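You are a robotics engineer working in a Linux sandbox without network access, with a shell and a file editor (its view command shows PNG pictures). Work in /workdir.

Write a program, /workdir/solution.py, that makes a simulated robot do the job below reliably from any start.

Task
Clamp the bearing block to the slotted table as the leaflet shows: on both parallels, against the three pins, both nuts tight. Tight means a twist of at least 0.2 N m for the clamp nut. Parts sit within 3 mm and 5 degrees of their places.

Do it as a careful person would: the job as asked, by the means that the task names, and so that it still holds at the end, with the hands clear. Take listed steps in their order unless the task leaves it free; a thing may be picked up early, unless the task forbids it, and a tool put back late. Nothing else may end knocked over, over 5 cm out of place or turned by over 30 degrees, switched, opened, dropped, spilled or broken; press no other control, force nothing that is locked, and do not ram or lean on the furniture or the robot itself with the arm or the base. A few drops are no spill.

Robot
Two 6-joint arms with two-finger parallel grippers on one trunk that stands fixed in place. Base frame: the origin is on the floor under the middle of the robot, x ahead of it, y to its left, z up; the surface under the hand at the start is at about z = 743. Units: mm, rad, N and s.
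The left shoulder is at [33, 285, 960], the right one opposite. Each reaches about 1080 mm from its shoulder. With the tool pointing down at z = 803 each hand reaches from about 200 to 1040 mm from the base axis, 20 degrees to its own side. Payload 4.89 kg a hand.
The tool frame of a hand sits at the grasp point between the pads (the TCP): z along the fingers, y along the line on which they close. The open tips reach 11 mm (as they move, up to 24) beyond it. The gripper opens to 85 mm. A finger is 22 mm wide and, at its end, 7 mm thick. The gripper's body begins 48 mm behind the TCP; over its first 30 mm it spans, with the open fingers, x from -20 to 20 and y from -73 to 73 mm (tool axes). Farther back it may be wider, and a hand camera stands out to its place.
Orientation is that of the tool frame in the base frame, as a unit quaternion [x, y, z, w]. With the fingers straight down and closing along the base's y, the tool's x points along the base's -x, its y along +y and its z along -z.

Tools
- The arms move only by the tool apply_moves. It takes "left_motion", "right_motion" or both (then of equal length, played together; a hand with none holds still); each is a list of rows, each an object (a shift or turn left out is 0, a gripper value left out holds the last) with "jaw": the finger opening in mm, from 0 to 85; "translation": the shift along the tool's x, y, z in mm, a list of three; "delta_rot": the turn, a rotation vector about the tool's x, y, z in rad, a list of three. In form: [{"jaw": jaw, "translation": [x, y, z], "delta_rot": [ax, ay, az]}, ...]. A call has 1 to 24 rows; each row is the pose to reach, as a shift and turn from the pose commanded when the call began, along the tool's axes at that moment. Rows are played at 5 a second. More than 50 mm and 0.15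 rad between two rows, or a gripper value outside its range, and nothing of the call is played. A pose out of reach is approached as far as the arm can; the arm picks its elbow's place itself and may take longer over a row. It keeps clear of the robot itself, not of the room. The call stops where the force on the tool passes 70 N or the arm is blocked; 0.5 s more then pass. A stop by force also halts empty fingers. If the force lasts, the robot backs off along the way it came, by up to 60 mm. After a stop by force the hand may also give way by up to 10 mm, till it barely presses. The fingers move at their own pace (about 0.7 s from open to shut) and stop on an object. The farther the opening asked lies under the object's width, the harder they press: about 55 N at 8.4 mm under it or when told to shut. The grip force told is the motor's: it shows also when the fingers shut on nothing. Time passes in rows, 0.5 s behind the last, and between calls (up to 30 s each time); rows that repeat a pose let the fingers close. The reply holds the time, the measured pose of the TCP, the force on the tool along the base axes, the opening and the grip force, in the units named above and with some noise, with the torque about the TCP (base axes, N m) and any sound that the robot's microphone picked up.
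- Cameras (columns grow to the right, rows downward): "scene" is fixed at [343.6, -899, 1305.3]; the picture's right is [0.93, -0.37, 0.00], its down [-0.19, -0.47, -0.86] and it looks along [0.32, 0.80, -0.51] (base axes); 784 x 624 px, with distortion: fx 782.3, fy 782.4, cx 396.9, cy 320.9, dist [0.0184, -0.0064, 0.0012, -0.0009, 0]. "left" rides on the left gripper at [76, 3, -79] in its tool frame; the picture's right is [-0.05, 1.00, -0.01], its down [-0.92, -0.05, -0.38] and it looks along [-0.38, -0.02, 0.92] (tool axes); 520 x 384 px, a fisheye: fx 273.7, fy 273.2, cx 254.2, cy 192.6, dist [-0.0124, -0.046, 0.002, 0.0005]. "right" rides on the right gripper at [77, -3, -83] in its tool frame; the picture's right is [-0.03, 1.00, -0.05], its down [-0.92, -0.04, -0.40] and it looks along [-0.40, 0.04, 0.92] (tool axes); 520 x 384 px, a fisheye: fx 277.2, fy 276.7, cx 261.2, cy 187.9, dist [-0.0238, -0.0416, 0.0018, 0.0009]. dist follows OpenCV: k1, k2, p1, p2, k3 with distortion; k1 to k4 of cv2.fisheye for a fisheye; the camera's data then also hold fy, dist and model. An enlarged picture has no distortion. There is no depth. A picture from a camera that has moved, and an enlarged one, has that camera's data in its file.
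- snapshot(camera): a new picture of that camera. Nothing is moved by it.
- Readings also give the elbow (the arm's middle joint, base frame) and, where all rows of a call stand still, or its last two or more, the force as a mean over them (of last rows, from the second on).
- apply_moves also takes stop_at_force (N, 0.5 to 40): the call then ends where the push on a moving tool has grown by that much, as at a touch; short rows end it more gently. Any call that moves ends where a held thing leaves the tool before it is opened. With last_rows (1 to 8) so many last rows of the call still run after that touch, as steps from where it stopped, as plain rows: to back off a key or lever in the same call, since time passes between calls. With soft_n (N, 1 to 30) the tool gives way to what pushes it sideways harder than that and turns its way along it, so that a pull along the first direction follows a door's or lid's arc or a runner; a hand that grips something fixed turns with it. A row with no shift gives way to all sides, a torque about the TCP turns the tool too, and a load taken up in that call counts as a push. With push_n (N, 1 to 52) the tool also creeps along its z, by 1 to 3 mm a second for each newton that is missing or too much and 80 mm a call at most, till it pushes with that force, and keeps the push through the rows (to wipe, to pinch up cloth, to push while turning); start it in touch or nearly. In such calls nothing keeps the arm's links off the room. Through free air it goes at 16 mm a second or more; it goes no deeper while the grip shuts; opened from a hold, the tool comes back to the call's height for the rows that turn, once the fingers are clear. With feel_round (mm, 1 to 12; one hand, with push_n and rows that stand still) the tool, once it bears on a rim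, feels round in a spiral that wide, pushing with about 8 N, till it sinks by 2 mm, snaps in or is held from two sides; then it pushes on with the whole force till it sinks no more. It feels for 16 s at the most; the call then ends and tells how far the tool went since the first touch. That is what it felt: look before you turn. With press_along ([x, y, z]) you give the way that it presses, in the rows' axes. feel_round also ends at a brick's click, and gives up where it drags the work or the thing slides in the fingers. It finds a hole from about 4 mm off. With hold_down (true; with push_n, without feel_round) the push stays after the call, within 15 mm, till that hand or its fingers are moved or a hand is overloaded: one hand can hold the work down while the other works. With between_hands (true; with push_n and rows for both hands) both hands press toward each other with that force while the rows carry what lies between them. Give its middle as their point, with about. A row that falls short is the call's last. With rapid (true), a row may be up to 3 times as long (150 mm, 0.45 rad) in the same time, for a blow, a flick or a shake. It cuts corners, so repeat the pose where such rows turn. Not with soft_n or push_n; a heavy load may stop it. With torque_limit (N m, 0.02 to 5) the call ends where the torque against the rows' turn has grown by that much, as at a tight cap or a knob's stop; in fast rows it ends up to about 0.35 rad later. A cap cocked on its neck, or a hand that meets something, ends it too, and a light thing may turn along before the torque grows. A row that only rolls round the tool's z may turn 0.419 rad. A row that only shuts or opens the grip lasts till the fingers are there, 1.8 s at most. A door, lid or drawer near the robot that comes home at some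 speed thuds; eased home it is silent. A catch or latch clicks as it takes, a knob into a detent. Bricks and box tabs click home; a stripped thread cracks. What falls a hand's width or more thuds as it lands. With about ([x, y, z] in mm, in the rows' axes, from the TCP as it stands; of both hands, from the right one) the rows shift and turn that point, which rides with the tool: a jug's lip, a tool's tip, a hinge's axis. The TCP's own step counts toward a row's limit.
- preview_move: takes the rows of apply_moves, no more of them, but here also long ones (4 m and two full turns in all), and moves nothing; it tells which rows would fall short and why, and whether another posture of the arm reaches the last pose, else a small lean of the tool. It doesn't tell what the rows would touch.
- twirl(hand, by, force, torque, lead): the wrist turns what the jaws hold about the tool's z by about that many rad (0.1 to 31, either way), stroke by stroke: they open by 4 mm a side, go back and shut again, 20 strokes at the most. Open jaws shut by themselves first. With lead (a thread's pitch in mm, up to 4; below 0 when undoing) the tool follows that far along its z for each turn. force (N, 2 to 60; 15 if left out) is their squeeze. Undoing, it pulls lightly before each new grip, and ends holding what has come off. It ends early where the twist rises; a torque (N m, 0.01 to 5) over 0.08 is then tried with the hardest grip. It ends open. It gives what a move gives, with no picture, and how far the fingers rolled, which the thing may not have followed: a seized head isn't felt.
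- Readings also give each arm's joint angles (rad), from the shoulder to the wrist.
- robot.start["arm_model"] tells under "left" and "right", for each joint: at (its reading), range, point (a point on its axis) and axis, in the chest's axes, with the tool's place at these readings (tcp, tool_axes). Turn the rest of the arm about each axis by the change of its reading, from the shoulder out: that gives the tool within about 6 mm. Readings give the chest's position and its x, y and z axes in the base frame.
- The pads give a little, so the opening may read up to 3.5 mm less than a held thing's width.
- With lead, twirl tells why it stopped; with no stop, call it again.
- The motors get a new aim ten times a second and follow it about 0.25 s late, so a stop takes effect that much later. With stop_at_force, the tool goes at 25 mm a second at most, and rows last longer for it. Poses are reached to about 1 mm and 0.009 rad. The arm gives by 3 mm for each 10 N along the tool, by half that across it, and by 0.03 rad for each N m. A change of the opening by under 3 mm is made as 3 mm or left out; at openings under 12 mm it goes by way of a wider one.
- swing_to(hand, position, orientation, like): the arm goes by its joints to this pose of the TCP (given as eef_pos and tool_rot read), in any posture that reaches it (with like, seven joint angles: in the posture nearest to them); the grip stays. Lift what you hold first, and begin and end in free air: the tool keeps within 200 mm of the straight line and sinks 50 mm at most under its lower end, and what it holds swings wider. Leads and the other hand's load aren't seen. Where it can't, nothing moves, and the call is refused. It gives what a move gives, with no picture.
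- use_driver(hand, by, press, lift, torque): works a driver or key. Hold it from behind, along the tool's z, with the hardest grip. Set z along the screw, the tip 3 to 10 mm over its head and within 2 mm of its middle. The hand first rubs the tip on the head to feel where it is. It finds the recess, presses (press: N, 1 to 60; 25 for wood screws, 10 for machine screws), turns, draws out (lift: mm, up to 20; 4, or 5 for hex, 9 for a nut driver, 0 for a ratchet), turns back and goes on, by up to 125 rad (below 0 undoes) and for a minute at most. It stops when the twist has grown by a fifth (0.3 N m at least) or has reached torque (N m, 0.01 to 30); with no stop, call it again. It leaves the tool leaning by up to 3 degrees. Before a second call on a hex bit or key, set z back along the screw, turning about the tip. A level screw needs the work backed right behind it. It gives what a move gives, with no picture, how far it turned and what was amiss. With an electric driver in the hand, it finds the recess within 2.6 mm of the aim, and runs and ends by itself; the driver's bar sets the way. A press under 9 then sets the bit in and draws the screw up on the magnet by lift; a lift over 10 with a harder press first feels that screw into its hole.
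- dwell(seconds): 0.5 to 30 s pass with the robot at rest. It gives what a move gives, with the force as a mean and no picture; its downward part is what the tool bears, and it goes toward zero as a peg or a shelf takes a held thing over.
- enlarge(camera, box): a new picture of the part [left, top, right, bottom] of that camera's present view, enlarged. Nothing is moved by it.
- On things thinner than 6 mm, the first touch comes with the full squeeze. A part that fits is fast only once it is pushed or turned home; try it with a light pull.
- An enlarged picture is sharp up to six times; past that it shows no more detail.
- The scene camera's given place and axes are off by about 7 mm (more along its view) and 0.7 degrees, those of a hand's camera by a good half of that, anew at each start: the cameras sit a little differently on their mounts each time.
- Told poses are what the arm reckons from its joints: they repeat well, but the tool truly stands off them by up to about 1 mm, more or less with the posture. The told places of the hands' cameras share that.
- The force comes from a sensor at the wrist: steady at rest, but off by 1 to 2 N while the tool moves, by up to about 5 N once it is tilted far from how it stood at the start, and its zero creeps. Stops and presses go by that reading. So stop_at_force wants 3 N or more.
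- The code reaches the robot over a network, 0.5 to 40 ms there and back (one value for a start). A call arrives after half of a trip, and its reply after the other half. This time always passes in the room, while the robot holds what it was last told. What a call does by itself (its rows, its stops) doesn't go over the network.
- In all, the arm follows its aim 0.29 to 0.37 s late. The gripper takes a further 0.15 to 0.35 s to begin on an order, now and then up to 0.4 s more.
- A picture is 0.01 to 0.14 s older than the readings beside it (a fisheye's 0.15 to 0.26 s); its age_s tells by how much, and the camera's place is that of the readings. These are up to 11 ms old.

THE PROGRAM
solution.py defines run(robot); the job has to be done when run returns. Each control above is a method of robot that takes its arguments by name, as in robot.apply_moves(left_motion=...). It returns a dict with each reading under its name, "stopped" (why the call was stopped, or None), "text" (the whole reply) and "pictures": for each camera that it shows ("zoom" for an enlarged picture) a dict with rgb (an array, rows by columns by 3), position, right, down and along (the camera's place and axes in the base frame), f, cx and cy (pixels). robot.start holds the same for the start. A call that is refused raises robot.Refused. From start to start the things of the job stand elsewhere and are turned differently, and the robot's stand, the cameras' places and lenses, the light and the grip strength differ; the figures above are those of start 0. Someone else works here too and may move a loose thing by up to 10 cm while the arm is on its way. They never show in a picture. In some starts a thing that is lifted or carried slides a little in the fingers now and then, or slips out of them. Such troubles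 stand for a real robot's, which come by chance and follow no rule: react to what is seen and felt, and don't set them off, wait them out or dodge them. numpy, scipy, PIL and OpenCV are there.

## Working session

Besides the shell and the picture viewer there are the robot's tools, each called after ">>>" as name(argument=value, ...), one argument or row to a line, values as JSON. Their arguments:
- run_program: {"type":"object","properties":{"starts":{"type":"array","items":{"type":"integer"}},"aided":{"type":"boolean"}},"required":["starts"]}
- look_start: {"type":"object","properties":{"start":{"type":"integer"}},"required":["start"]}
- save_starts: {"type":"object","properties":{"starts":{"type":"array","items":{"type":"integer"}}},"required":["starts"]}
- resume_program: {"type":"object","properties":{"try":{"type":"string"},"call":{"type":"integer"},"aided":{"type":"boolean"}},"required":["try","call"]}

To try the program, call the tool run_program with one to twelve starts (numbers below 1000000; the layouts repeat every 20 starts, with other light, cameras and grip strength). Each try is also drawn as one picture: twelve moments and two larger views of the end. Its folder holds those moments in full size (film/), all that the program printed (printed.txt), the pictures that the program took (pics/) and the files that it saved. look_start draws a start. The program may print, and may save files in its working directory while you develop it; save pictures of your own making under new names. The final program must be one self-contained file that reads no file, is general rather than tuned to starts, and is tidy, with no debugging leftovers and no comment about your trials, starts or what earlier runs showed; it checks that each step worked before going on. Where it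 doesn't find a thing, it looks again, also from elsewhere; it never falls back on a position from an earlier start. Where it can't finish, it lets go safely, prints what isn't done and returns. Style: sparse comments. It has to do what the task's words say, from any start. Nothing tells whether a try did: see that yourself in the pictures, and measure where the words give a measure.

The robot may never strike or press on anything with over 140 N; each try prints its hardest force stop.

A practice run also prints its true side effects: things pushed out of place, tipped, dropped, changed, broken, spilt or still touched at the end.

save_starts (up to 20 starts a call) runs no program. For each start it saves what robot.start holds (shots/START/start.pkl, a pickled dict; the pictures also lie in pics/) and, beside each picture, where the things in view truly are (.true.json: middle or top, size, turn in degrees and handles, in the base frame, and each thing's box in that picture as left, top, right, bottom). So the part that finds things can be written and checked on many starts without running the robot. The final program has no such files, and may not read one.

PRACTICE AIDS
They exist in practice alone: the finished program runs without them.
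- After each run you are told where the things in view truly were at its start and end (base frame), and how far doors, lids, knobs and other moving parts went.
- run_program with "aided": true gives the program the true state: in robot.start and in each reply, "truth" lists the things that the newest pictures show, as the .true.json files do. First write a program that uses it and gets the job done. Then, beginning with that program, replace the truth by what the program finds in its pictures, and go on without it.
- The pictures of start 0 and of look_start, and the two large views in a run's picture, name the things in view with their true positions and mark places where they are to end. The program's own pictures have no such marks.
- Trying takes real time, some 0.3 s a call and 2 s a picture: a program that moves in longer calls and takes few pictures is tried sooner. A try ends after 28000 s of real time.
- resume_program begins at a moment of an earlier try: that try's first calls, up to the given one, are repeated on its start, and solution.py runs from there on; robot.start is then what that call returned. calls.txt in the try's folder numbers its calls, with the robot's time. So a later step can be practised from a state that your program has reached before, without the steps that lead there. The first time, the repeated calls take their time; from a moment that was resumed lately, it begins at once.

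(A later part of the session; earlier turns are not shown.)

View /workdir/v/a.png

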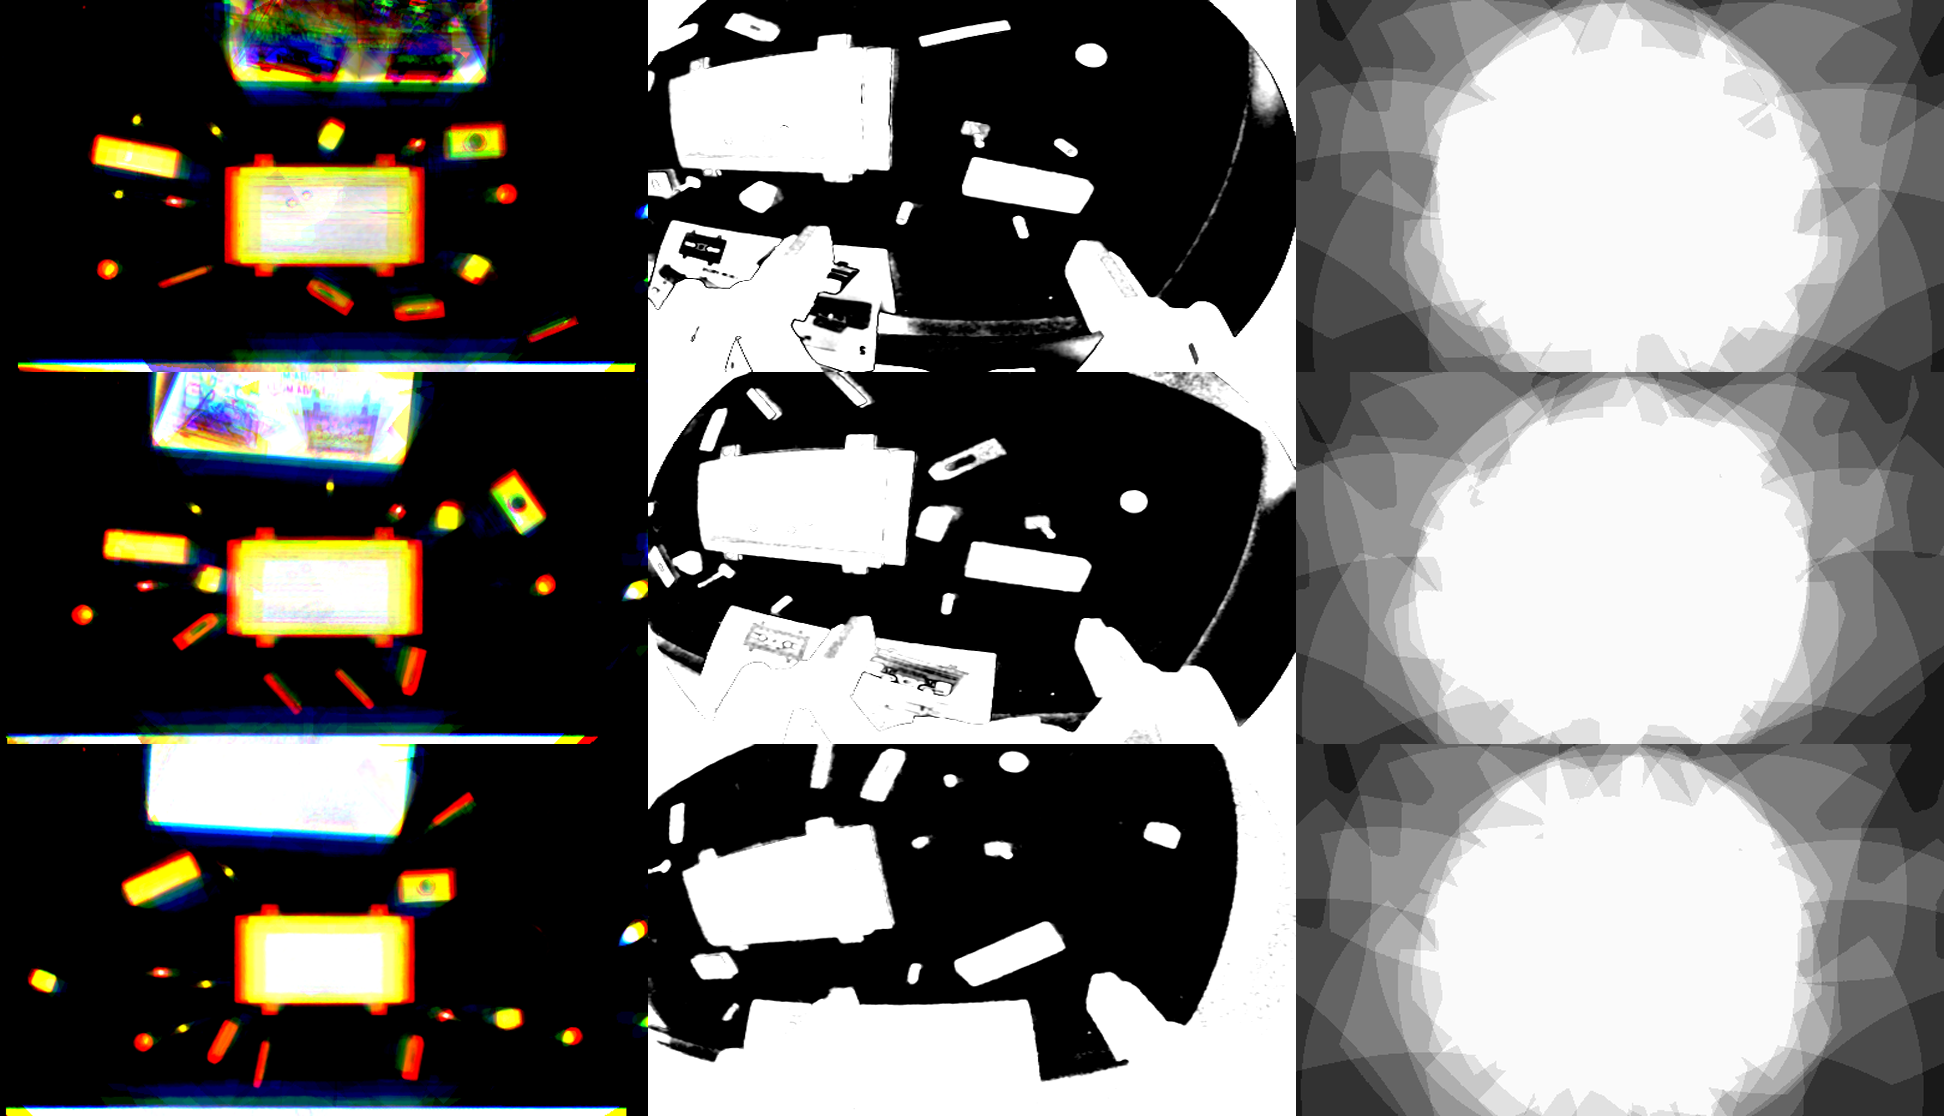

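```bash
cd /workdir && ls && ls src dev && wc -l src/* && cat src/a_core.py src/b_parts.py
```

```text
dev
pics
runs
shots
solution.py
src
start0
v
dev:
base0.py
e1.py
e2.py
e3.py
m1.py
off.py
t1.py
t2.py
u.py

src:
a_core.py
b_parts.py
c_view.py
d_arm.py
e_find.py
f_detect.py
  147 src/a_core.py
   83 src/b_parts.py
  182 src/c_view.py
  121 src/d_arm.py
   76 src/e_find.py
   41 src/f_detect.py
  650 total
"""Clamps the bearing block to the slotted table, step by step as the leaflet shows."""
import itertools

import cv2
import numpy as np
from scipy import ndimage
from scipy.spatial.transform import Rotation

X, Y, Z = np.eye(3)


# ---------------------------------------------------------------- poses

def pose(at=(0, 0, 0), turn=(0, 0, 0)):
    T = np.eye(4)
    T[:3, :3] = Rotation.from_rotvec(np.array(turn, float)).as_matrix()
    T[:3, 3] = at
    return T


def flat(x, y, z, yaw=0.0):
    return pose((x, y, z), (0, 0, yaw))


def inv(T):
    return np.linalg.inv(T)


def apply(T, points):
    return np.asarray(points) @ T[:3, :3].T + T[:3, 3]


def shifted(T, by):
    T = T.copy()
    T[:3, 3] += by
    return T


def turned(T, turn, about=None):
    about = T[:3, 3] if about is None else np.asarray(about)
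    return pose(about, turn) @ shifted(T, -about)


def rotvec(T):
    return Rotation.from_matrix(T[:3, :3]).as_rotvec()


def norm(v):
    return np.linalg.norm(v, axis=-1)


def unit(v):
    return v / np.maximum(norm(v), 1e-9)[..., None]


def heading(v):
    return np.arctan2(v[1], v[0])


def wrap(angle, period=2 * np.pi):
    return (angle + period / 2) % period - period / 2


def swing(a, b):
    """The shortest turn that takes direction a to direction b."""
    axis = np.cross(a, b)
    return unit(axis) * np.arctan2(norm(axis), a @ b)


DOWN = pose(turn=np.pi * Y)


# ---------------------------------------------------------------- shapes

def rect(x0, x1, y0, y1):
    (x0, x1), (y0, y1) = sorted((x0, x1)), sorted((y0, y1))
    return np.array([[x0, y0], [x1, y0], [x1, y1], [x0, y1]], float)


def disc(r, x=0.0, y=0.0, stretch=0.0, sides=24):
    a = (np.arange(sides) + 0.5) * 2 * np.pi / sides
    return np.c_[x + r * np.cos(a) + stretch * np.sign(np.cos(a)), y + r * np.sin(a)]


def outward(outline):
    along = unit(np.roll(outline, -1, 0) - outline)
    return np.c_[along[:, 1], -along[:, 0], np.zeros(len(along))]


class Shape:
    """Convex prisms (outline, bottom, top) with rims of holes (outline, height, facing)."""

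    def __init__(self, prisms, rims=(), scale=1.0, spacing=2.0):
        self.planes, self.corners, self.rims = [], [], []
        lines = []
        for outline, low, high in prisms:
            outline, low, high = outline * scale, low * scale, high * scale
            sides = outward(outline)
            foot, top = (np.c_[outline, np.full(len(outline), z)] for z in (low, high))
            self.planes.append((np.vstack([sides, Z, -Z]), np.r_[(sides * foot).sum(1), high, -low]))
            self.corners.append(np.vstack([foot, top]))
            for i in range(len(outline)):
                lines += [(foot[i - 1], foot[i], sides[i - 1], -Z, 0), (top[i - 1], top[i], sides[i - 1], Z, 0),
                          (foot[i], top[i], sides[i - 1], sides[i], 0)]
        for outline, z, facing in rims:
            ring = np.c_[outline, np.full(len(outline), z)] * scale
            self.rims.append(ring)
            lines += [(ring[i - 1], ring[i], facing * Z, facing * Z, 1) for i in range(len(ring))]
        every = np.vstack(self.corners)
        self.low, self.high = every.min(0), every.max(0)
        self.middle = (self.low + self.high) / 2
        self.radius = norm(every - self.middle).max()
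        self.sample_edges(lines, spacing * scale)

    def sample_edges(self, lines, spacing):
        rows = []
        for a, b, one, other, rim in lines:
            n = max(1, round(norm(b - a) / spacing))
            rows += [np.r_[a + (b - a) * (i + 0.5) / n, unit(b - a), one, other, rim, norm(b - a) / n]
                     for i in range(n)]
        rows = np.array(rows)
        at, one, other = rows[:, :3], rows[:, 6:9], rows[:, 9:12]
        a, b, c = (self.distance(at + 0.05 * d) < -0.01 for d in (one - other, other - one, one + other))
        rows = rows[~((a ^ b) & ~c | a & b & c)]
        self.points, self.tangents, self.one, self.other = (rows[:, i:i + 3] for i in (0, 3, 6, 9))
        self.on_rim, self.lengths = rows[:, 12] > 0, rows[:, 13]
        self.smooth = ((self.one * self.other).sum(1) > 0.8) & ~self.on_rim

    def distance(self, points):
        """A lower bound on the distance to the surface, negative inside."""
        return np.min([(points @ n.T - d).max(-1) for n, d in self.planes], axis=0)

    def hides(self, eye, points, grow=-0.05):
        hidden = np.zeros(len(points), bool)
        for normals, offsets in self.planes:
            start = normals @ eye - offsets - grow
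            rate = (points - eye) @ normals.T + 1e-9
            cut = -start / rate
            hidden |= np.where(rate < 0, cut, 0).max(1) < np.minimum(np.where(rate > 0, cut, 1).min(1), 1)
        return hidden

    def visible_edges(self, eye):
        sight = eye - self.points
        one, other = (sight * self.one).sum(1) > 0, (sight * self.other).sum(1) > 0
        index = np.flatnonzero(np.where(self.smooth, one ^ other, one | other))
        index = index[~self.hides(eye, self.points[index])]
        return index, (one ^ other)[index]


# ---------------------------------------------------------------- the set-up, in mm at scale 1
# Table axes: x to the robot's right along the slots, y away from it, z up from the bench.

LEDGE, UNDERCUT, TOP = 13, 20.5, 28
HOLES = ((-51, 19), (-28, 31), (28, 31))
SIGNS = (1, -1)


def blunt(a, b, cut=1.8):
    return np.array([[a, cut - b], [a, b - cut], [a - cut, b], [cut - a, b],
                     [-a, b - cut], [-a, cut - b], [cut - a, -b], [a - cut, -b]])


def table_shape(scale, detailed=True):
    prisms = [(rect(-154, 154, -75, 75), 0, LEDGE)]
    prisms += [(rect(i * 80, i * 110, j * 75, j * 97), 0, 8) for i in SIGNS for j in SIGNS]
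    if not detailed:
        return Shape(prisms + [(rect(-132, 132, -75, 75), LEDGE, TOP)], (), scale, 4)
    for j in SIGNS:
        prisms += [(rect(-132, 132, j * a, j * b), UNDERCUT, TOP) for a, b in ((5.3, 46.7), (57.2, 75))]
        prisms += [(rect(-132, 132, j * a, j * b), LEDGE, UNDERCUT) for a, b in ((9.7, 42.3), (61.7, 75))]
        prisms += [(disc(5.5, i * 95, j * 87, sides=12), 8, 15) for i in SIGNS]
    return Shape(prisms, [(disc(6.3, x, y), TOP, 1) for x, y in HOLES], scale, 4)


def through(outlines, height):
    return [(outline, z, facing) for outline in outlines for z, facing in ((0, -1), (height, 1))]


STRAP = np.array([[-38, -12], [27, -12], [38, -7], [38, 7], [27, 12], [-38, 12]], float)
DRAWINGS = {
    "pin": ([(disc(5.95), 0.4, 41.6)], []),
    "bolt": ([(blunt(13, 8.4), 0, 6.5), (disc(3.95), 6.5, 68.2)], []),
    "parallel": ([(rect(-40, 40, -6, 6), 0, 14)], []),
    "block": ([(blunt(45, 25), 0, 20)],
              through([disc(13.1)] + [disc(3.3, 23 * i, 15 * j, sides=12) for i in SIGNS for j in SIGNS], 20)),
    "packer": ([(rect(a, b, -13, 13), 0, h) for a, b, h in ((-19, -7, 44), (-7, 7, 34), (7, 19, 22))], []),
    "strap": ([(STRAP, 0, 12)], through([disc(4.5, 6, 0, 11.6)], 12)),
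    "nut": ([(disc(11), 0, 4), (disc(13.8), 4, 14)], through([disc(4.6)], 14)),
    "small nut": ([(disc(9), 0, 4), (disc(11.2), 4, 13)], through([disc(3.7)], 13)),
    "dowel block": ([(blunt(65, 22), 0, 22)], [(disc(6.5, x), 22, 1) for x in (-45, 0, 45)]),
}
SHEET = Shape([(rect(-210, 210, 0, 297), -1, 0)], spacing=8)
SHEET_LEAN = pose((0, 0, 4), np.radians(60) * X)


# ---------------------------------------------------------------- the gripper

FROM_HAND = np.eye(4)[[2, 0, 1, 3]]
PALM = np.array(list(itertools.product((-35, 35), (-66, -100), (-20, 24))))
HANDS = {}


def fingertip(opening):
    """How far the tips reach beyond the TCP."""
    return np.sqrt(57.5 ** 2 - (opening - 11) ** 2 / 4) - 33.1


def bar(a, b, half):
    a, b = np.array(a), np.array(b)
    side = unit(b - a)[::-1] * [half, -half]
    return [a + side, b + side, b - side, a - side]


def hand_shape(opening):
    """Outlines in the tool's (y, z), drawn out along its x; FROM_HAND takes them to the tool frame."""
    opening = round(opening)
    if opening not in HANDS:
        tip = np.array([opening / 2, fingertip(opening)])
        finger = [(tip + rect(0, 7, -38, 0), 11),
                  (tip + [[2, -2], [9.5, -2], [15, -35], [2, -35]], 8),
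                  (tip + [[1, -38], [16, -33], [32, -46], [32, -57], [1, -52]], 14),
                  (bar(tip + [7.5, -42], [13, -78], 7), 19.5),
                  (bar(tip + [26, -51], [55 + 0.1 * opening, -62 - 0.3 * opening], 8), 14),
                  (rect(30, 73, -95, -58), 14)]
        pieces = [(np.array(outline) * [side, 1], -half, half) for outline, half in finger for side in SIGNS]
        pieces += [(rect(-30, 30, -80, -48), -20, 20), (rect(-40, 40, -200, -62), -38, 38),
                   (rect(-20, 20, -125, -60), 56, 100), (rect(-18, 18, -130, -70), -62, -38)]
        HANDS[opening] = Shape([(cv2.convexHull(np.float32(outline))[:, 0].astype(float), low, high)
                                for outline, low, high in pieces], spacing=100)
    return HANDS[opening]
```

```bash
cd /workdir && cat src/c_view.py src/d_arm.py
```

```text
# ---------------------------------------------------------------- pictures

class View:
    """A picture and its camera. For a hand's camera, arm.fix corrects the told place."""

    def __init__(self, picture, arm=None):
        self.arm = arm
        self.rgb = np.asarray(picture["rgb"])
        self.size = np.array(self.rgb.shape[1::-1])
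        self.told = np.eye(4)
        self.told[:3] = np.array([picture[key] for key in ("right", "down", "along", "position")]).T
        self.focal = np.array([picture["f"], picture.get("fy", picture["f"])])
        self.centre = np.array([picture["cx"], picture["cy"]]) - 0.5
        self.model, self.dist = picture.get("model"), picture.get("dist")
        self.soft = cv2.GaussianBlur(self.rgb.astype(np.float32), (0, 0), 0.8) + 25
        self.tones = np.log(self.soft)
        self.opening = arm.opening if arm else None
        self.mask_hand()

    @property
    def camera(self):
        return shifted(self.told, self.arm.bias) @ self.arm.fix if self.arm else self.told

    @property
    def eye(self):
        return self.camera[:3, 3]

    @property
    def tool(self):
        return shifted(self.told, self.arm.bias) @ inv(self.arm.mount)

    def project(self, points):
        p = apply(inv(self.camera), points)
        r, k = np.maximum(np.hypot(p[..., 0], p[..., 1]), 1e-9), self.dist
        if self.model == "fisheye":
            a = np.minimum(np.arctan2(r, p[..., 2]), 1.4)
            aa = a * a
            xy = p[..., :2] * (a * (1 + aa * (k[0] + aa * (k[1] + aa * (k[2] + aa * k[3])))) / r)[..., None]
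        else:
            xy = p[..., :2] / np.maximum(p[..., 2], 0.2 * r)[..., None]
            if self.model:
                rr = np.minimum((xy * xy).sum(-1, keepdims=True), 1)
                xy = xy * (1 + rr * (k[0] + rr * k[1]) + 2 * (xy @ [k[3], k[2]])[..., None]) + rr * [k[3], k[2]]
        return xy * self.focal + self.centre

    def mask_hand(self):
        """Notes how far each pixel lies from the camera's own hand and from the picture's border."""
        free = np.zeros(self.rgb.shape[:2], np.uint8)
        free[1:-1, 1:-1] = 1
        if self.model == "fisheye":
            free &= cv2.circle(0 * free, tuple(int(c) for c in self.centre), int(self.focal[0]), 1, -1)
        if self.arm:
            for corners in hand_shape(self.opening).corners[:10] + [PALM]:
                pixels = self.project(apply(self.tool @ FROM_HAND, corners))
                cv2.fillConvexPoly(free, cv2.convexHull(np.int32(pixels.round())), 0)
        self.room = cv2.distanceTransform(free, cv2.DIST_L2, 3)

    def covers(self, pixels, margin=4):
        return sample(self.room, pixels) > margin


def sample(image, pixels):
    if pixels.ndim == 2:
        return sample(image, pixels[None])[0] if len(pixels) else np.zeros((0,) + image.shape[2:])
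    return cv2.remap(image, pixels.astype(np.float32), None, cv2.INTER_LINEAR, borderMode=cv2.BORDER_REPLICATE)


def find_edges(view, pixels, normals, span, toward_green=False):
    """For each pixel, the offset along its normal to the best edge near it, and that edge's contrast."""
    steps = np.arange(-np.ceil(span) - 2, np.ceil(span) + 3)
    across = pixels[:, None] + steps[:, None] * normals[:, None]
    side = (normals[:, ::-1] * [1, -1])[:, None]
    strips = [sample(view.soft, across + k * side) for k in (-1.5, 0, 1.5)]
    mean = sum(strips) / 3
    level = mean[:, 2:-2].mean(-1)
    slope = contrast(mean[:, 2:] - mean[:, :-2])
    askew = contrast(strips[2] - strips[0])[:, 2:-2] / 1.5
    before, here, after = slope[:, :-2], slope[:, 1:-1], slope[:, 2:]
    strength = here / level * ((here >= before) & (here > after) & (askew < 0.6 * here + 0.01 * level))
    if toward_green:
        strength *= ramp(greenness(mean[:, 4:] - mean[:, :-4]) / level, 0.02, 0.08)
    best = np.arange(len(pixels)), (strength * np.exp(-1.4 * (steps[2:-2] / span) ** 2)).argmax(1)
    bend = np.minimum(before[best] - 2 * here[best] + after[best], -1e-6)
    return steps[2:-2][best[1]] + np.clip(0.5 * (before[best] - after[best]) / bend, -0.5, 0.5), strength[best]


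def contrast(change):
    grey = change.mean(-1)
    return np.sqrt(grey ** 2 + 2 * ((change - grey[..., None]) ** 2).sum(-1))


def greenness(tones):
    return tones[..., 1] - (tones[..., 0] + tones[..., 2]) / 2


def ramp(value, low, high):
    return np.clip((value - low) / (high - low), 0, 1)


class Match:
    """The edges that a shape at pose T should show in a view, paired with those found within span mm."""

    def __init__(self, view, shape, T, span, others=(), against_bench=False):
        self.view = view
        index, outline = shape.visible_edges(apply(inv(T), view.eye))
        points = apply(T, shape.points[index])
        pixels = view.project(points)
        along = view.project(points + 0.1 * shape.tangents[index] @ T[:3, :3].T) - pixels
        length = 10 * norm(along) * shape.lengths[index]
        self.px_per_mm = view.focal[0] / norm(apply(T, shape.middle) - view.eye)
        self.span = max(1.5, span * self.px_per_mm)
        keep = view.covers(pixels, 2 + view.focal[0] / 130) & (outline | (not against_bench))
        for other in others:
            if keep.any():
                keep[keep] = ~other.hides(view.eye, points[keep])
        self.share = length[keep].sum() / max(length.sum(), 1e-9)
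        self.points, self.length, self.outline = shape.points[index[keep]], length[keep], outline[keep]
        self.normals = unit(along[keep])[:, ::-1] * [1, -1]
        outside = view.project(points + 0.1 * (shape.one + shape.other)[index] @ T[:3, :3].T) - pixels
        self.normals[(self.normals * outside[keep]).sum(1) < 0] *= -1
        self.offsets = strength = np.zeros(0)
        if keep.any():
            self.offsets, strength = find_edges(view, pixels[keep], self.normals, self.span, against_bench)
        self.found = pixels[keep] + self.offsets[:, None] * self.normals
        self.strength = ramp(strength, 0.025, 0.085)

    def misses(self, T):
        return ((self.view.project(apply(T, self.points)) - self.found) * self.normals).sum(1)

    def weights(self, misses):
        scatter = np.hypot(0.4, 0.15 * self.px_per_mm)
        return self.strength * self.length / 8 / scatter ** 2 / (1 + (2.5 * misses / self.span) ** 2)

    def support(self):
        """The length of edge that is found where it should be, and the length looked for."""
        weight = self.length * np.where(self.outline, 1, 0.5)
        slack = np.hypot(0.8, 0.5 * self.px_per_mm)
        return (weight * self.strength * ramp(abs(self.offsets), 1.6 * slack, 0.8 * slack)).sum(), weight.sum()


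def refine(x, sigma, misses, weights, rounds=3):
    """Reweighted Gauss-Newton on x, which is drawn toward zero with the spread sigma."""
    free = np.flatnonzero(sigma)
    here = misses(x)
    slopes = np.array([(misses(x + 1e-4 * np.eye(len(x))[i]) - here) / 1e-4 for i in free]).T
    prior = 1 / np.asarray(sigma, float)[free] ** 2
    step = np.zeros(len(free))
    for _ in range(rounds):
        w = weights(here + slopes @ step)
        step = -np.linalg.solve(slopes.T @ (slopes * w[:, None]) + np.diag(prior),
                                slopes.T @ (w * here) + prior * x[free])
    x = x.copy()
    x[free] += step
    return x


def weigh(matches, misses):
    pieces = np.split(misses, np.cumsum([len(m.points) for m in matches]))
    return np.concatenate([m.weights(piece) for m, piece in zip(matches, pieces)] + [np.ones(len(pieces[-1]))])


def support(matches):
    found, wanted = np.sum([m.support() for m in matches] + [(0, 1e-6)], axis=0)
    return found / wanted


def fit(views, shape, T, sigma, spans, others=(), frame=None):
    """Moves a shape onto its edges. sigma: how far it may shift along and turn about the frame's axes."""
    frame = pose(apply(T, shape.middle)) if frame is None else frame
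    within = inv(frame) @ T

    def placed(x):
        return frame @ pose(x[:3], x[3:]) @ within

    x = np.zeros(6)
    for span in spans:
        matches = [Match(view, shape, placed(x), span, others) for view in views]
        x = refine(x, sigma, lambda y: np.concatenate([m.misses(placed(y)) for m in matches]),
                   lambda misses: weigh(matches, misses))
    return placed(x), support([Match(view, shape, placed(x), 1, others) for view in views])


# ---------------------------------------------------------------- arms

class Trouble(Exception):
    """A step did not work."""


def attitude(lean, spin):
    """The tool's orientation: spun about the vertical from DOWN, then leant by a rotation vector."""
    return pose(turn=lean) @ pose(turn=spin * Z) @ DOWN


def lean_and_spin(T):
    lean = swing(-Z, T[:3, 2])
    return lean, heading((pose(turn=-lean) @ T @ DOWN)[:3, 0])


class Arm:
    """One arm. Poses are those it tells plus bias, so that both arms agree on where the table is."""

    def __init__(self, robot, name):
        self.robot, self.name, self.reading = robot, name, robot.start
        self.side = 1 if name == "left" else -1
        self.bias, self.fix, self.mounts = np.zeros(3), np.eye(4), []
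        self.aim = self.tool
        self.note_mount(robot.start["pictures"][name])
        model = robot.start["arm_model"][name]
        point, axis = np.array(model["point"]), np.array(model["axis"])
        self.base = point[0] + robot.start["chest position"]
        self.offset = (point[5] - point[0]) @ axis[1]
        self.length = sum(norm(np.cross(point[b] - point[a], axis[1])) for a, b in ((1, 3), (3, 4)))
        self.wrist_link = abs((point[6] - point[4]) @ axis[5])
        self.hand_length = abs((model["tcp"] - point[5]) @ axis[6])
        self.rest = shifted(DOWN, self.base + [290, -120 * self.side, 90])

    @property
    def tool(self):
        turn = Rotation.from_quat(self.reading[self.name + "_tool_rot"]).as_rotvec()
        return pose(self.reading[self.name + "_eef_pos"] + self.bias, turn)

    @property
    def opening(self):
        return self.reading[self.name + "_opening"]

    @property
    def force(self):
        return np.array(self.reading[self.name + "_force"])

    def posture(self, T):
        """For a tool pose: the shoulder's bearing, the wrist's roll, the arm's stretch, the wrist's joints."""
        wrist = T[:3, 3] - self.hand_length * T[:3, 2]
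        out = wrist - self.base
        bearing = heading(out) - np.arcsin(np.clip(self.offset / norm(out[:2]), -1, 1))
        across = np.array([-np.sin(bearing), np.cos(bearing), 0])
        link = unit(np.cross(T[:3, 2], across))
        middle = wrist - self.wrist_link * link
        inner = middle - self.offset * across
        roll = np.arctan2(-link @ T[:3, 1], -link @ T[:3, 0])
        return bearing, roll, norm(inner - self.base), np.array([wrist, middle, inner])

    def reaches(self, T, spare=0.0):
        _, roll, stretch, joints = self.posture(T)
        idle_hand = self.rest[:2, 3] * [1, -1]
        return (abs(roll) < 2.95 - spare / 100 and 260 < stretch < self.length - 8 - spare
                and norm(np.vstack([joints, T[:3, 3]])[:, :2] - idle_hand).min() > 210 + spare)

    def between(self, start, end, step=45.0, turn=0.14):
        """Poses from start to end, spinning the way round that the wrist allows."""
        (lean0, spin0), (lean1, spin1) = lean_and_spin(start), lean_and_spin(end)
        by_joints = sum(self.posture(end)[:2]) - sum(self.posture(start)[:2])
        spin = by_joints + wrap(spin1 - spin0 - by_joints)
        shift = end[:3, 3] - start[:3, 3]
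        n = int(max(norm(shift) / step, (abs(spin) + norm(lean1 - lean0)) / turn)) + 1
        return [shifted(attitude(lean0 + f * (lean1 - lean0), spin0 + f * spin), start[:3, 3] + f * shift)
                for f in np.arange(1, n + 1) / n]

    def play(self, poses, jaw=None, **options):
        """Plays the poses as rows; returns why that was stopped, or None."""
        for first in range(0, len(poses), 24):
            batch = poses[first:first + 24]
            rows = [{"translation": D[:3, 3].tolist(), "delta_rot": rotvec(D).tolist()}
                    for D in (inv(self.aim) @ T for T in batch)]
            if jaw is not None:
                rows[0]["jaw"] = float(np.clip(jaw, 0, 85))
            self.reading = self.robot.apply_moves(**{self.name + "_motion": rows}, **options)
            self.aim = batch[-1]
            if self.reading["stopped"]:
                self.aim = self.tool
                return self.reading["stopped"]
        return None

    def move(self, *stations, jaw=None, step=45.0, settle=2, **options):
        poses = []
        for start, end in zip((self.aim,) + stations, stations):
            poses += self.between(start, end, step)
        return self.play(poses + poses[-1:] * settle, jaw, **options)

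    def go(self, *stations, **options):
        """A move through free air. The arm has a dead band, so one reading corrects the aim only in part."""
        stopped = self.move(*stations, **options)
        error = inv(self.aim) @ self.tool
        far = norm(error[:3, 3]) > 1.5 or norm(rotvec(error)) > 0.015
        self.aim = self.tool if far else self.aim @ pose(0.6 * error[:3, 3], 0.4 * rotvec(error))
        if stopped or norm(error[:3, 3]) > 8:
            raise Trouble(f"the {self.name} arm did not get there: {stopped or 'it fell short'}")

    def set_jaw(self, opening):
        self.play([self.aim] * 3, opening)

    def note_mount(self, picture):
        told = np.eye(4)
        told[:3] = np.array([picture[key] for key in ("right", "down", "along", "position")]).T
        self.mounts.append(inv(self.tool) @ shifted(told, self.bias))
        mean = np.mean(self.mounts, axis=0)
        self.mount = pose(mean[:3, 3], rotvec(mean))

    def look(self):
        picture = self.robot.snapshot(camera=self.name)["pictures"][self.name]
        self.note_mount(picture)
        return View(picture, self)
```

```bash
cd /workdir && cat src/e_find.py src/f_detect.py dev/off.py dev/e3.py dev/t2.py dev/u.py
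```

```text
# ---------------------------------------------------------------- finding the table and the leaflet

def ground(x0, x1, y0, y1, z, step):
    grid = np.mgrid[x0:x1:step, y0:y1:step].transpose(1, 2, 0)
    return np.dstack([grid, np.full(grid.shape[:2], float(z))])


def rough_table(views, bench):
    """The best place for a grey plate with green all round it: its merit, pose and scale."""
    grid = ground(300, 1100, -600, 600, bench + LEDGE, 4)
    grey, seen = np.zeros((2,) + grid.shape[:2])
    for view in views:
        pixels = view.project(grid)
        covered, green = view.covers(pixels, 12), sample(greenness(view.tones), pixels)
        least, usual = np.percentile(green[covered], [8, 70])
        grey += covered * (2 * ramp(green, usual, least) - 1)
        seen += covered
    grey = np.float32(grey / np.maximum(seen, 1))
    places = []
    for yaw, scale in itertools.product(np.radians(np.arange(-135, -44, 2.5)), (0.93, 0.97, 1.01, 1.05)):
        local = abs(apply(flat(0, 0, 0, -yaw), ground(-200, 201, -200, 201, 0, 4)))
        beyond = np.maximum(local[..., 0] - 154 * scale, local[..., 1] - 75 * scale) - 2
        inside, outside = (-40 < beyond) & (beyond < 0), (0 < beyond) & (beyond < 30)
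        kernel = np.float32(inside / inside.sum() - outside / outside.sum()) / 2
        merit = cv2.filter2D(grey, -1, kernel, borderType=cv2.BORDER_CONSTANT)
        best = np.unravel_index(merit.argmax(), merit.shape)
        places.append((merit[best], flat(*grid[best][:2], bench, yaw), scale))
    return max(places, key=lambda place: place[0])


def calibrate(views, arms, table, scale, spans, touches=()):
    """Fits the table's pose and scale together with each camera's seat and each arm's bias.

    touches: (arm, told height of its fingertips on the table's top).
    """
    plain, detailed = table_shape(1, False), table_shape(1)
    x = np.concatenate([np.zeros(5)] + [np.r_[arm.fix[:3, 3], rotvec(arm.fix), arm.bias] for arm in arms])

    def adopt(y):
        for arm, own in zip(arms, y[5:].reshape(-1, 9)):
            arm.fix, arm.bias = pose(own[:3], own[3:6]), own[6:]
        return table @ flat(*y[:4]) @ np.diag([scale + y[4]] * 3 + [1])

    def misses(y):
        T = adopt(y)
        felt = [(height + arm.bias[2] - apply(T, TOP * Z)[2]) / 0.01 for arm, height in touches]
        return np.concatenate([m.misses(T) for m in matches] + [felt])

    for span in spans:
        coarse = span > 3.5
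        matches = [Match(view, plain if coarse else detailed, adopt(x), span, against_bench=coarse) for view in views]
        sigma = [20, 20, 10, 0.1, 0.05] + ([3, 3, 6] + [0.005] * 3 + [0 if coarse else 0.1] * 3) * len(arms)
        x = refine(x, sigma, misses, lambda values: weigh(matches, values))
    adopt(x)
    return table @ flat(*x[:4]), scale + x[4], min(support([m for m in matches if m.view.arm is arm]) for arm in arms)


def find_leaflet(views, table):
    """The leaning sheet behind the table: light just inside its border, darker just outside."""
    up, along = np.linspace(10, 150, 8), np.linspace(-200, 200, 16)
    inside, outside = (np.array([[side * (210 + out), v, 0] for v in up for side in SIGNS]
                                + [[u, -out, 0] for u in along]) for out in (-10, 10))
    spots = apply(table, ground(-200, 300, 120, 360, 0, 10)).reshape(-1, 1, 3)
    places = []
    for yaw in heading(table[:3, 0]) + np.radians(np.arange(-24, 25, 3)):
        T = flat(0, 0, 0, yaw) @ SHEET_LEAN
        merit = 0
        for view in views:
            a, b = (view.project(spots + apply(T, ring)) for ring in (inside, outside))
            step = (sample(view.tones, a) - sample(view.tones, b))[..., 0]
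            merit += (np.clip(step, -0.6, 0.6) * (view.covers(a) & view.covers(b))).sum(1)
        places.append((merit.max(), shifted(T, spots[merit.argmax(), 0])))
    T = max(places, key=lambda place: place[0])[1]
    return fit(views, SHEET, T, (20, 20, 0, 0.03, 0, 0.1), (12, 8, 5, 3, 2), frame=T @ inv(SHEET_LEAN))


# ---------------------------------------------------------------- finding the parts

def oddness(view, bench_points):
    """For each pixel, from 0 to 1, how little it looks like the green bench around it."""
    tones = view.tones
    colour = np.dstack([tones.mean(2), greenness(tones), tones[..., 2] - tones[..., 0]])
    pixels = view.project(bench_points)
    seen = sample(colour, pixels[view.covers(pixels)])
    usual = np.median(seen if len(seen) > 20 else colour[view.room > 4], axis=0)
    around = np.float32(usual)
    for limits, blur in (((0.6, 0.08, 0.15), 20), ((0.2, 0.05, 0.1), 12)):
        like = np.float32((abs(colour - around) < limits).all(2) & (view.room > 4))[..., None]
        sums = cv2.blur(cv2.blur(np.dstack([like * colour, like]), (2 * blur,) * 2), (2 * blur,) * 2)
        around = (sums[..., :3] + 0.02 * around) / (sums[..., 3:] + 0.02)
    light, green, blue = np.moveaxis(colour - around, 2, 0)
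    return ramp(np.sqrt((light / 0.3) ** 2 + (np.minimum(green, 0) / 0.1) ** 2 + (blue / 0.22) ** 2), 0.45, 1.1)


class Hull:
    """For small cells over the bench, how surely all views show something there."""

    def __init__(self, views, grid, bench_points, heights):
        self.grid, self.heights = grid, heights
        total, least, count = np.zeros((3, len(heights)) + grid.shape[:2], np.float32)
        least += 1
        for view in views:
            view.odd = oddness(view, bench_points)
            near = norm((grid - view.eye)[..., :2]) < 1.25 * (view.eye[2] - grid[0, 0, 2])
            if not near.any():
                continue
            box = ndimage.find_objects(near.astype(int))[0]
            for k, height in enumerate(heights):
                pixels = view.project(grid[box] + height * Z)
                covered, odd = view.covers(pixels, 6) & near[box], sample(view.odd, pixels)
                total[k][box] += covered * odd
                count[k][box] += covered
                least[k][box] = np.minimum(least[k][box], np.where(covered, odd, 1))
        self.count = count
        self.solid = (count >= 2) * (0.7 * ramp(total / np.maximum(count, 1), 0.4, 1) + 0.3 * least)
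import glob,time,sys
from dev.u import *
exec(''.join(open(f).read() for f in sorted(glob.glob('/workdir/src/*.py'))))
np.set_printoptions(suppress=True,linewidth=170,precision=2)
RUNS=sorted(glob.glob('/workdir/runs/00[56]_*'),key=lambda r:int(r.split('start')[1]))
def load(run):
    st,L=pickle.load(open(run+'/log.pkl','rb'))
    class R: start=st
    arms={n:Arm(R,n) for n in ('left','right')}; V=[]; truth={}
    for tag,n,rd,p,tr in L:
        a=arms[n]; a.reading=rd; a.note_mount(p); v=View(p,a); v.tag=tag; V.append(v)
        for t in tr or []: truth[t['name'],tuple(t['centre'])]=t
    for t in st['truth']: truth[t['name'],tuple(t['centre'])]=t
    return list(arms.values()),V,list(truth.values())
def loadcal(run):
    arms,V,truth=load(run); c=pickle.load(open(run+'/cal.pkl','rb'))
    for a,(f,b) in zip(arms,c['arms']): a.fix,a.bias=f,b
    for v in V: v.mask_hand()
    return arms,V,truth,c['T'],c['s'],c['leaf']
def overlay(v,items,k=2,mask=False):
    im=(255*(v.rgb/255.)**.7).astype(np.uint8)
    if mask: im[(v.room>0)&(v.room<1.2)]=(0,255,255)
    im=cv2.resize(im,None,fx=k,fy=k,interpolation=cv2.INTER_CUBIC)
    for S,T in items:
        i,o=S.visible_edges(apply(inv(T),v.eye))
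        for p in (v.project(apply(T,S.points[i]))+.5)*k-.5: cv2.circle(im,tuple((p*16).astype(int)),6,(255,0,0),-1,cv2.LINE_AA,4)
    return im

import pickle,time
def ground(x0,x1,y0,y1,z,step):
    g=np.mgrid[x0:x1:step,y0:y1:step].transpose(1,2,0)
    return np.dstack([g,np.full(g.shape[:2],z)]).astype(float)
def rough_table(views):
    step=4; g=ground(300,1100,-600,600,740+LEDGE,step)
    tot=np.zeros(g.shape[:2]); n=tot.copy()
    for v in views:
        px=v.project(g); ok=v.covers(px,12); gr=sample(greenness(v.tones),px)
        lo,hi=np.percentile(gr[ok],[8,70]); tot+=ok*(2*ramp(gr,hi,lo)-1); n+=ok
    m=np.float32(tot/np.maximum(n,1)); best=(-9,)
    loc=ground(-200,201,-200,201,0,step)
    for yaw in np.radians(np.arange(-130,-49,2.5)):
      q=abs(apply(flat(0,0,0,-yaw),loc))
      for s in (.94,.98,1.02,1.06):
        d=np.maximum(q[...,0]-154*s,q[...,1]-75*s); a=(d<0)&(d>-40); b=(d>0)&(d<30)
        r=cv2.filter2D(m,-1,np.float32(a/a.sum()-b/b.sum())/2,borderType=cv2.BORDER_CONSTANT)
        i=np.unravel_index(r.argmax(),r.shape)
        if r[i]>best[0]: best=(r[i],flat(*g[i][:2],740,yaw),s)
    return best
def viewpoint(arm,target,spin,dist,lean=0):
    out=unit((target-arm.base)*[1,1,0])
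    R=attitude((0,0,0),heading(out)+spin)
    T=shifted(R,target-apply(R,arm.mount[:3,3]+dist*np.array([-.2,0,.98])))
    for l in np.arange(lean,.9,.05):
        V=turned(T,l*np.cross(out,Z),target)
        if arm.reaches(V,5): return V
def run(robot):
    t0=time.time()
    arms=[Arm(robot,n) for n in ('left','right')]
    log=[]; views=[]
    def look(a,tag):
        r=robot.snapshot(camera=a.name); p=r['pictures'][a.name]; a.note_mount(p)
        log.append((tag,a.name,{k:v for k,v in a.reading.items() if k!='pictures'},p,r.get('truth'))); return View(p,a)
    for a in arms: a.go(a.rest)
    for a in arms:
        a.go(shifted(DOWN,(660,130*a.side,1080)),jaw=85); views.append(look(a,'first')); a.go(a.rest)
    sc,T,s=rough_table(views); print(round(sc,2),T[:2,3],np.degrees(heading(T[:3,0])),s)
    for a in arms:
        for spin,d,l in [(-2.2,260,0),(-1.3,280,0),(0,260,.45),(.5*a.side,230,0),(1.3,280,0),(2.2,260,0)]:
            V=viewpoint(a,apply(T,(-25*a.side,0,TOP)),spin,d,l)
            if V is None: print('none',a.name,spin); continue
            a.go(V); look(a,'cal')
        for u,v,spin in [(110,240,1.),(380,240,0),(250,150,-1.2),(420,50,-.5),(230,0,.3),(380,-140,0),(110,-150,.6)]:
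            V=viewpoint(a,apply(T,(-u*a.side,v,0)),spin*a.side,340)
            if V is None: print('none',a.name,u,v); continue
            a.go(V); look(a,'survey')
        a.go(a.rest)
    pickle.dump((robot.start,log),open('log.pkl','wb')); print(time.time()-t0)
exec(open('dev/off.py').read())
ims=[]
for run in RUNS:
    arms,V,truth,T,s,Lf=loadcal(run)
    T,s,q=calibrate([v for v in V[2:] if norm((v.eye-T[:3,3])[:2])<330],arms,T,s,(3,2,1.5,1,1))
    sz=np.mean([t['size'][0]/{'bearing block':90,'ground parallel':80,'slotted strap':76}[t['name']] for t in truth if t['name'] in('bearing block','ground parallel','slotted strap')])
    z=np.mean([t['foot_top_z'][0] for t in truth if t['name']!='stop pin'])
    print(run[-7:],'dz %.1f ds %.3f'%(T[2,3]-z,s-sz),end=' | ')
    pickle.dump(dict(arms=[(a.fix,a.bias) for a in arms],T=T,s=s,leaf=Lf),open(run+'/cal.pkl','wb'))
    if run.endswith(('t1','t2','t8')):
        t0=time.time()
        h=Hull(V[2:],apply(T,ground(-540,540,-260,360,0,2)),apply(T,ground(-500,500,-200,200,0,20)).reshape(-1,3),np.array([4,10,18,28,38,58])*s)
        print(time.time()-t0)
        ims+=[(255*h.solid[[1,3,5]].transpose(2,1,0)[::-1]).astype(np.uint8),(255*V[12].odd).astype(np.uint8),(25*h.count[1].T[::-1].clip(0,10)).astype(np.uint8)]
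sheet(ims,'a',3,(648,372))
import numpy as np,cv2,pickle
def sheet(ims,name,cols=3,size=None,rgb=True,labels=None):
    size=size or ims[0].shape[1::-1]
    ims=[cv2.resize(np.dstack([i]*3) if i.ndim==2 else i,size,interpolation=cv2.INTER_AREA if i.shape[1]>size[0] else cv2.INTER_CUBIC).astype(np.uint8) for i in ims]
    if labels:
        for i,l in zip(ims,labels): cv2.putText(i,str(l),(3,14),0,.5,(255,255,0),1)
    while len(ims)%cols: ims.append(ims[0]*0)
    o=np.vstack([np.hstack(ims[i:i+cols]) for i in range(0,len(ims),cols)])
    cv2.imwrite('/workdir/v/'+name+'.png',o[:,:,::-1] if rgb else o)
```

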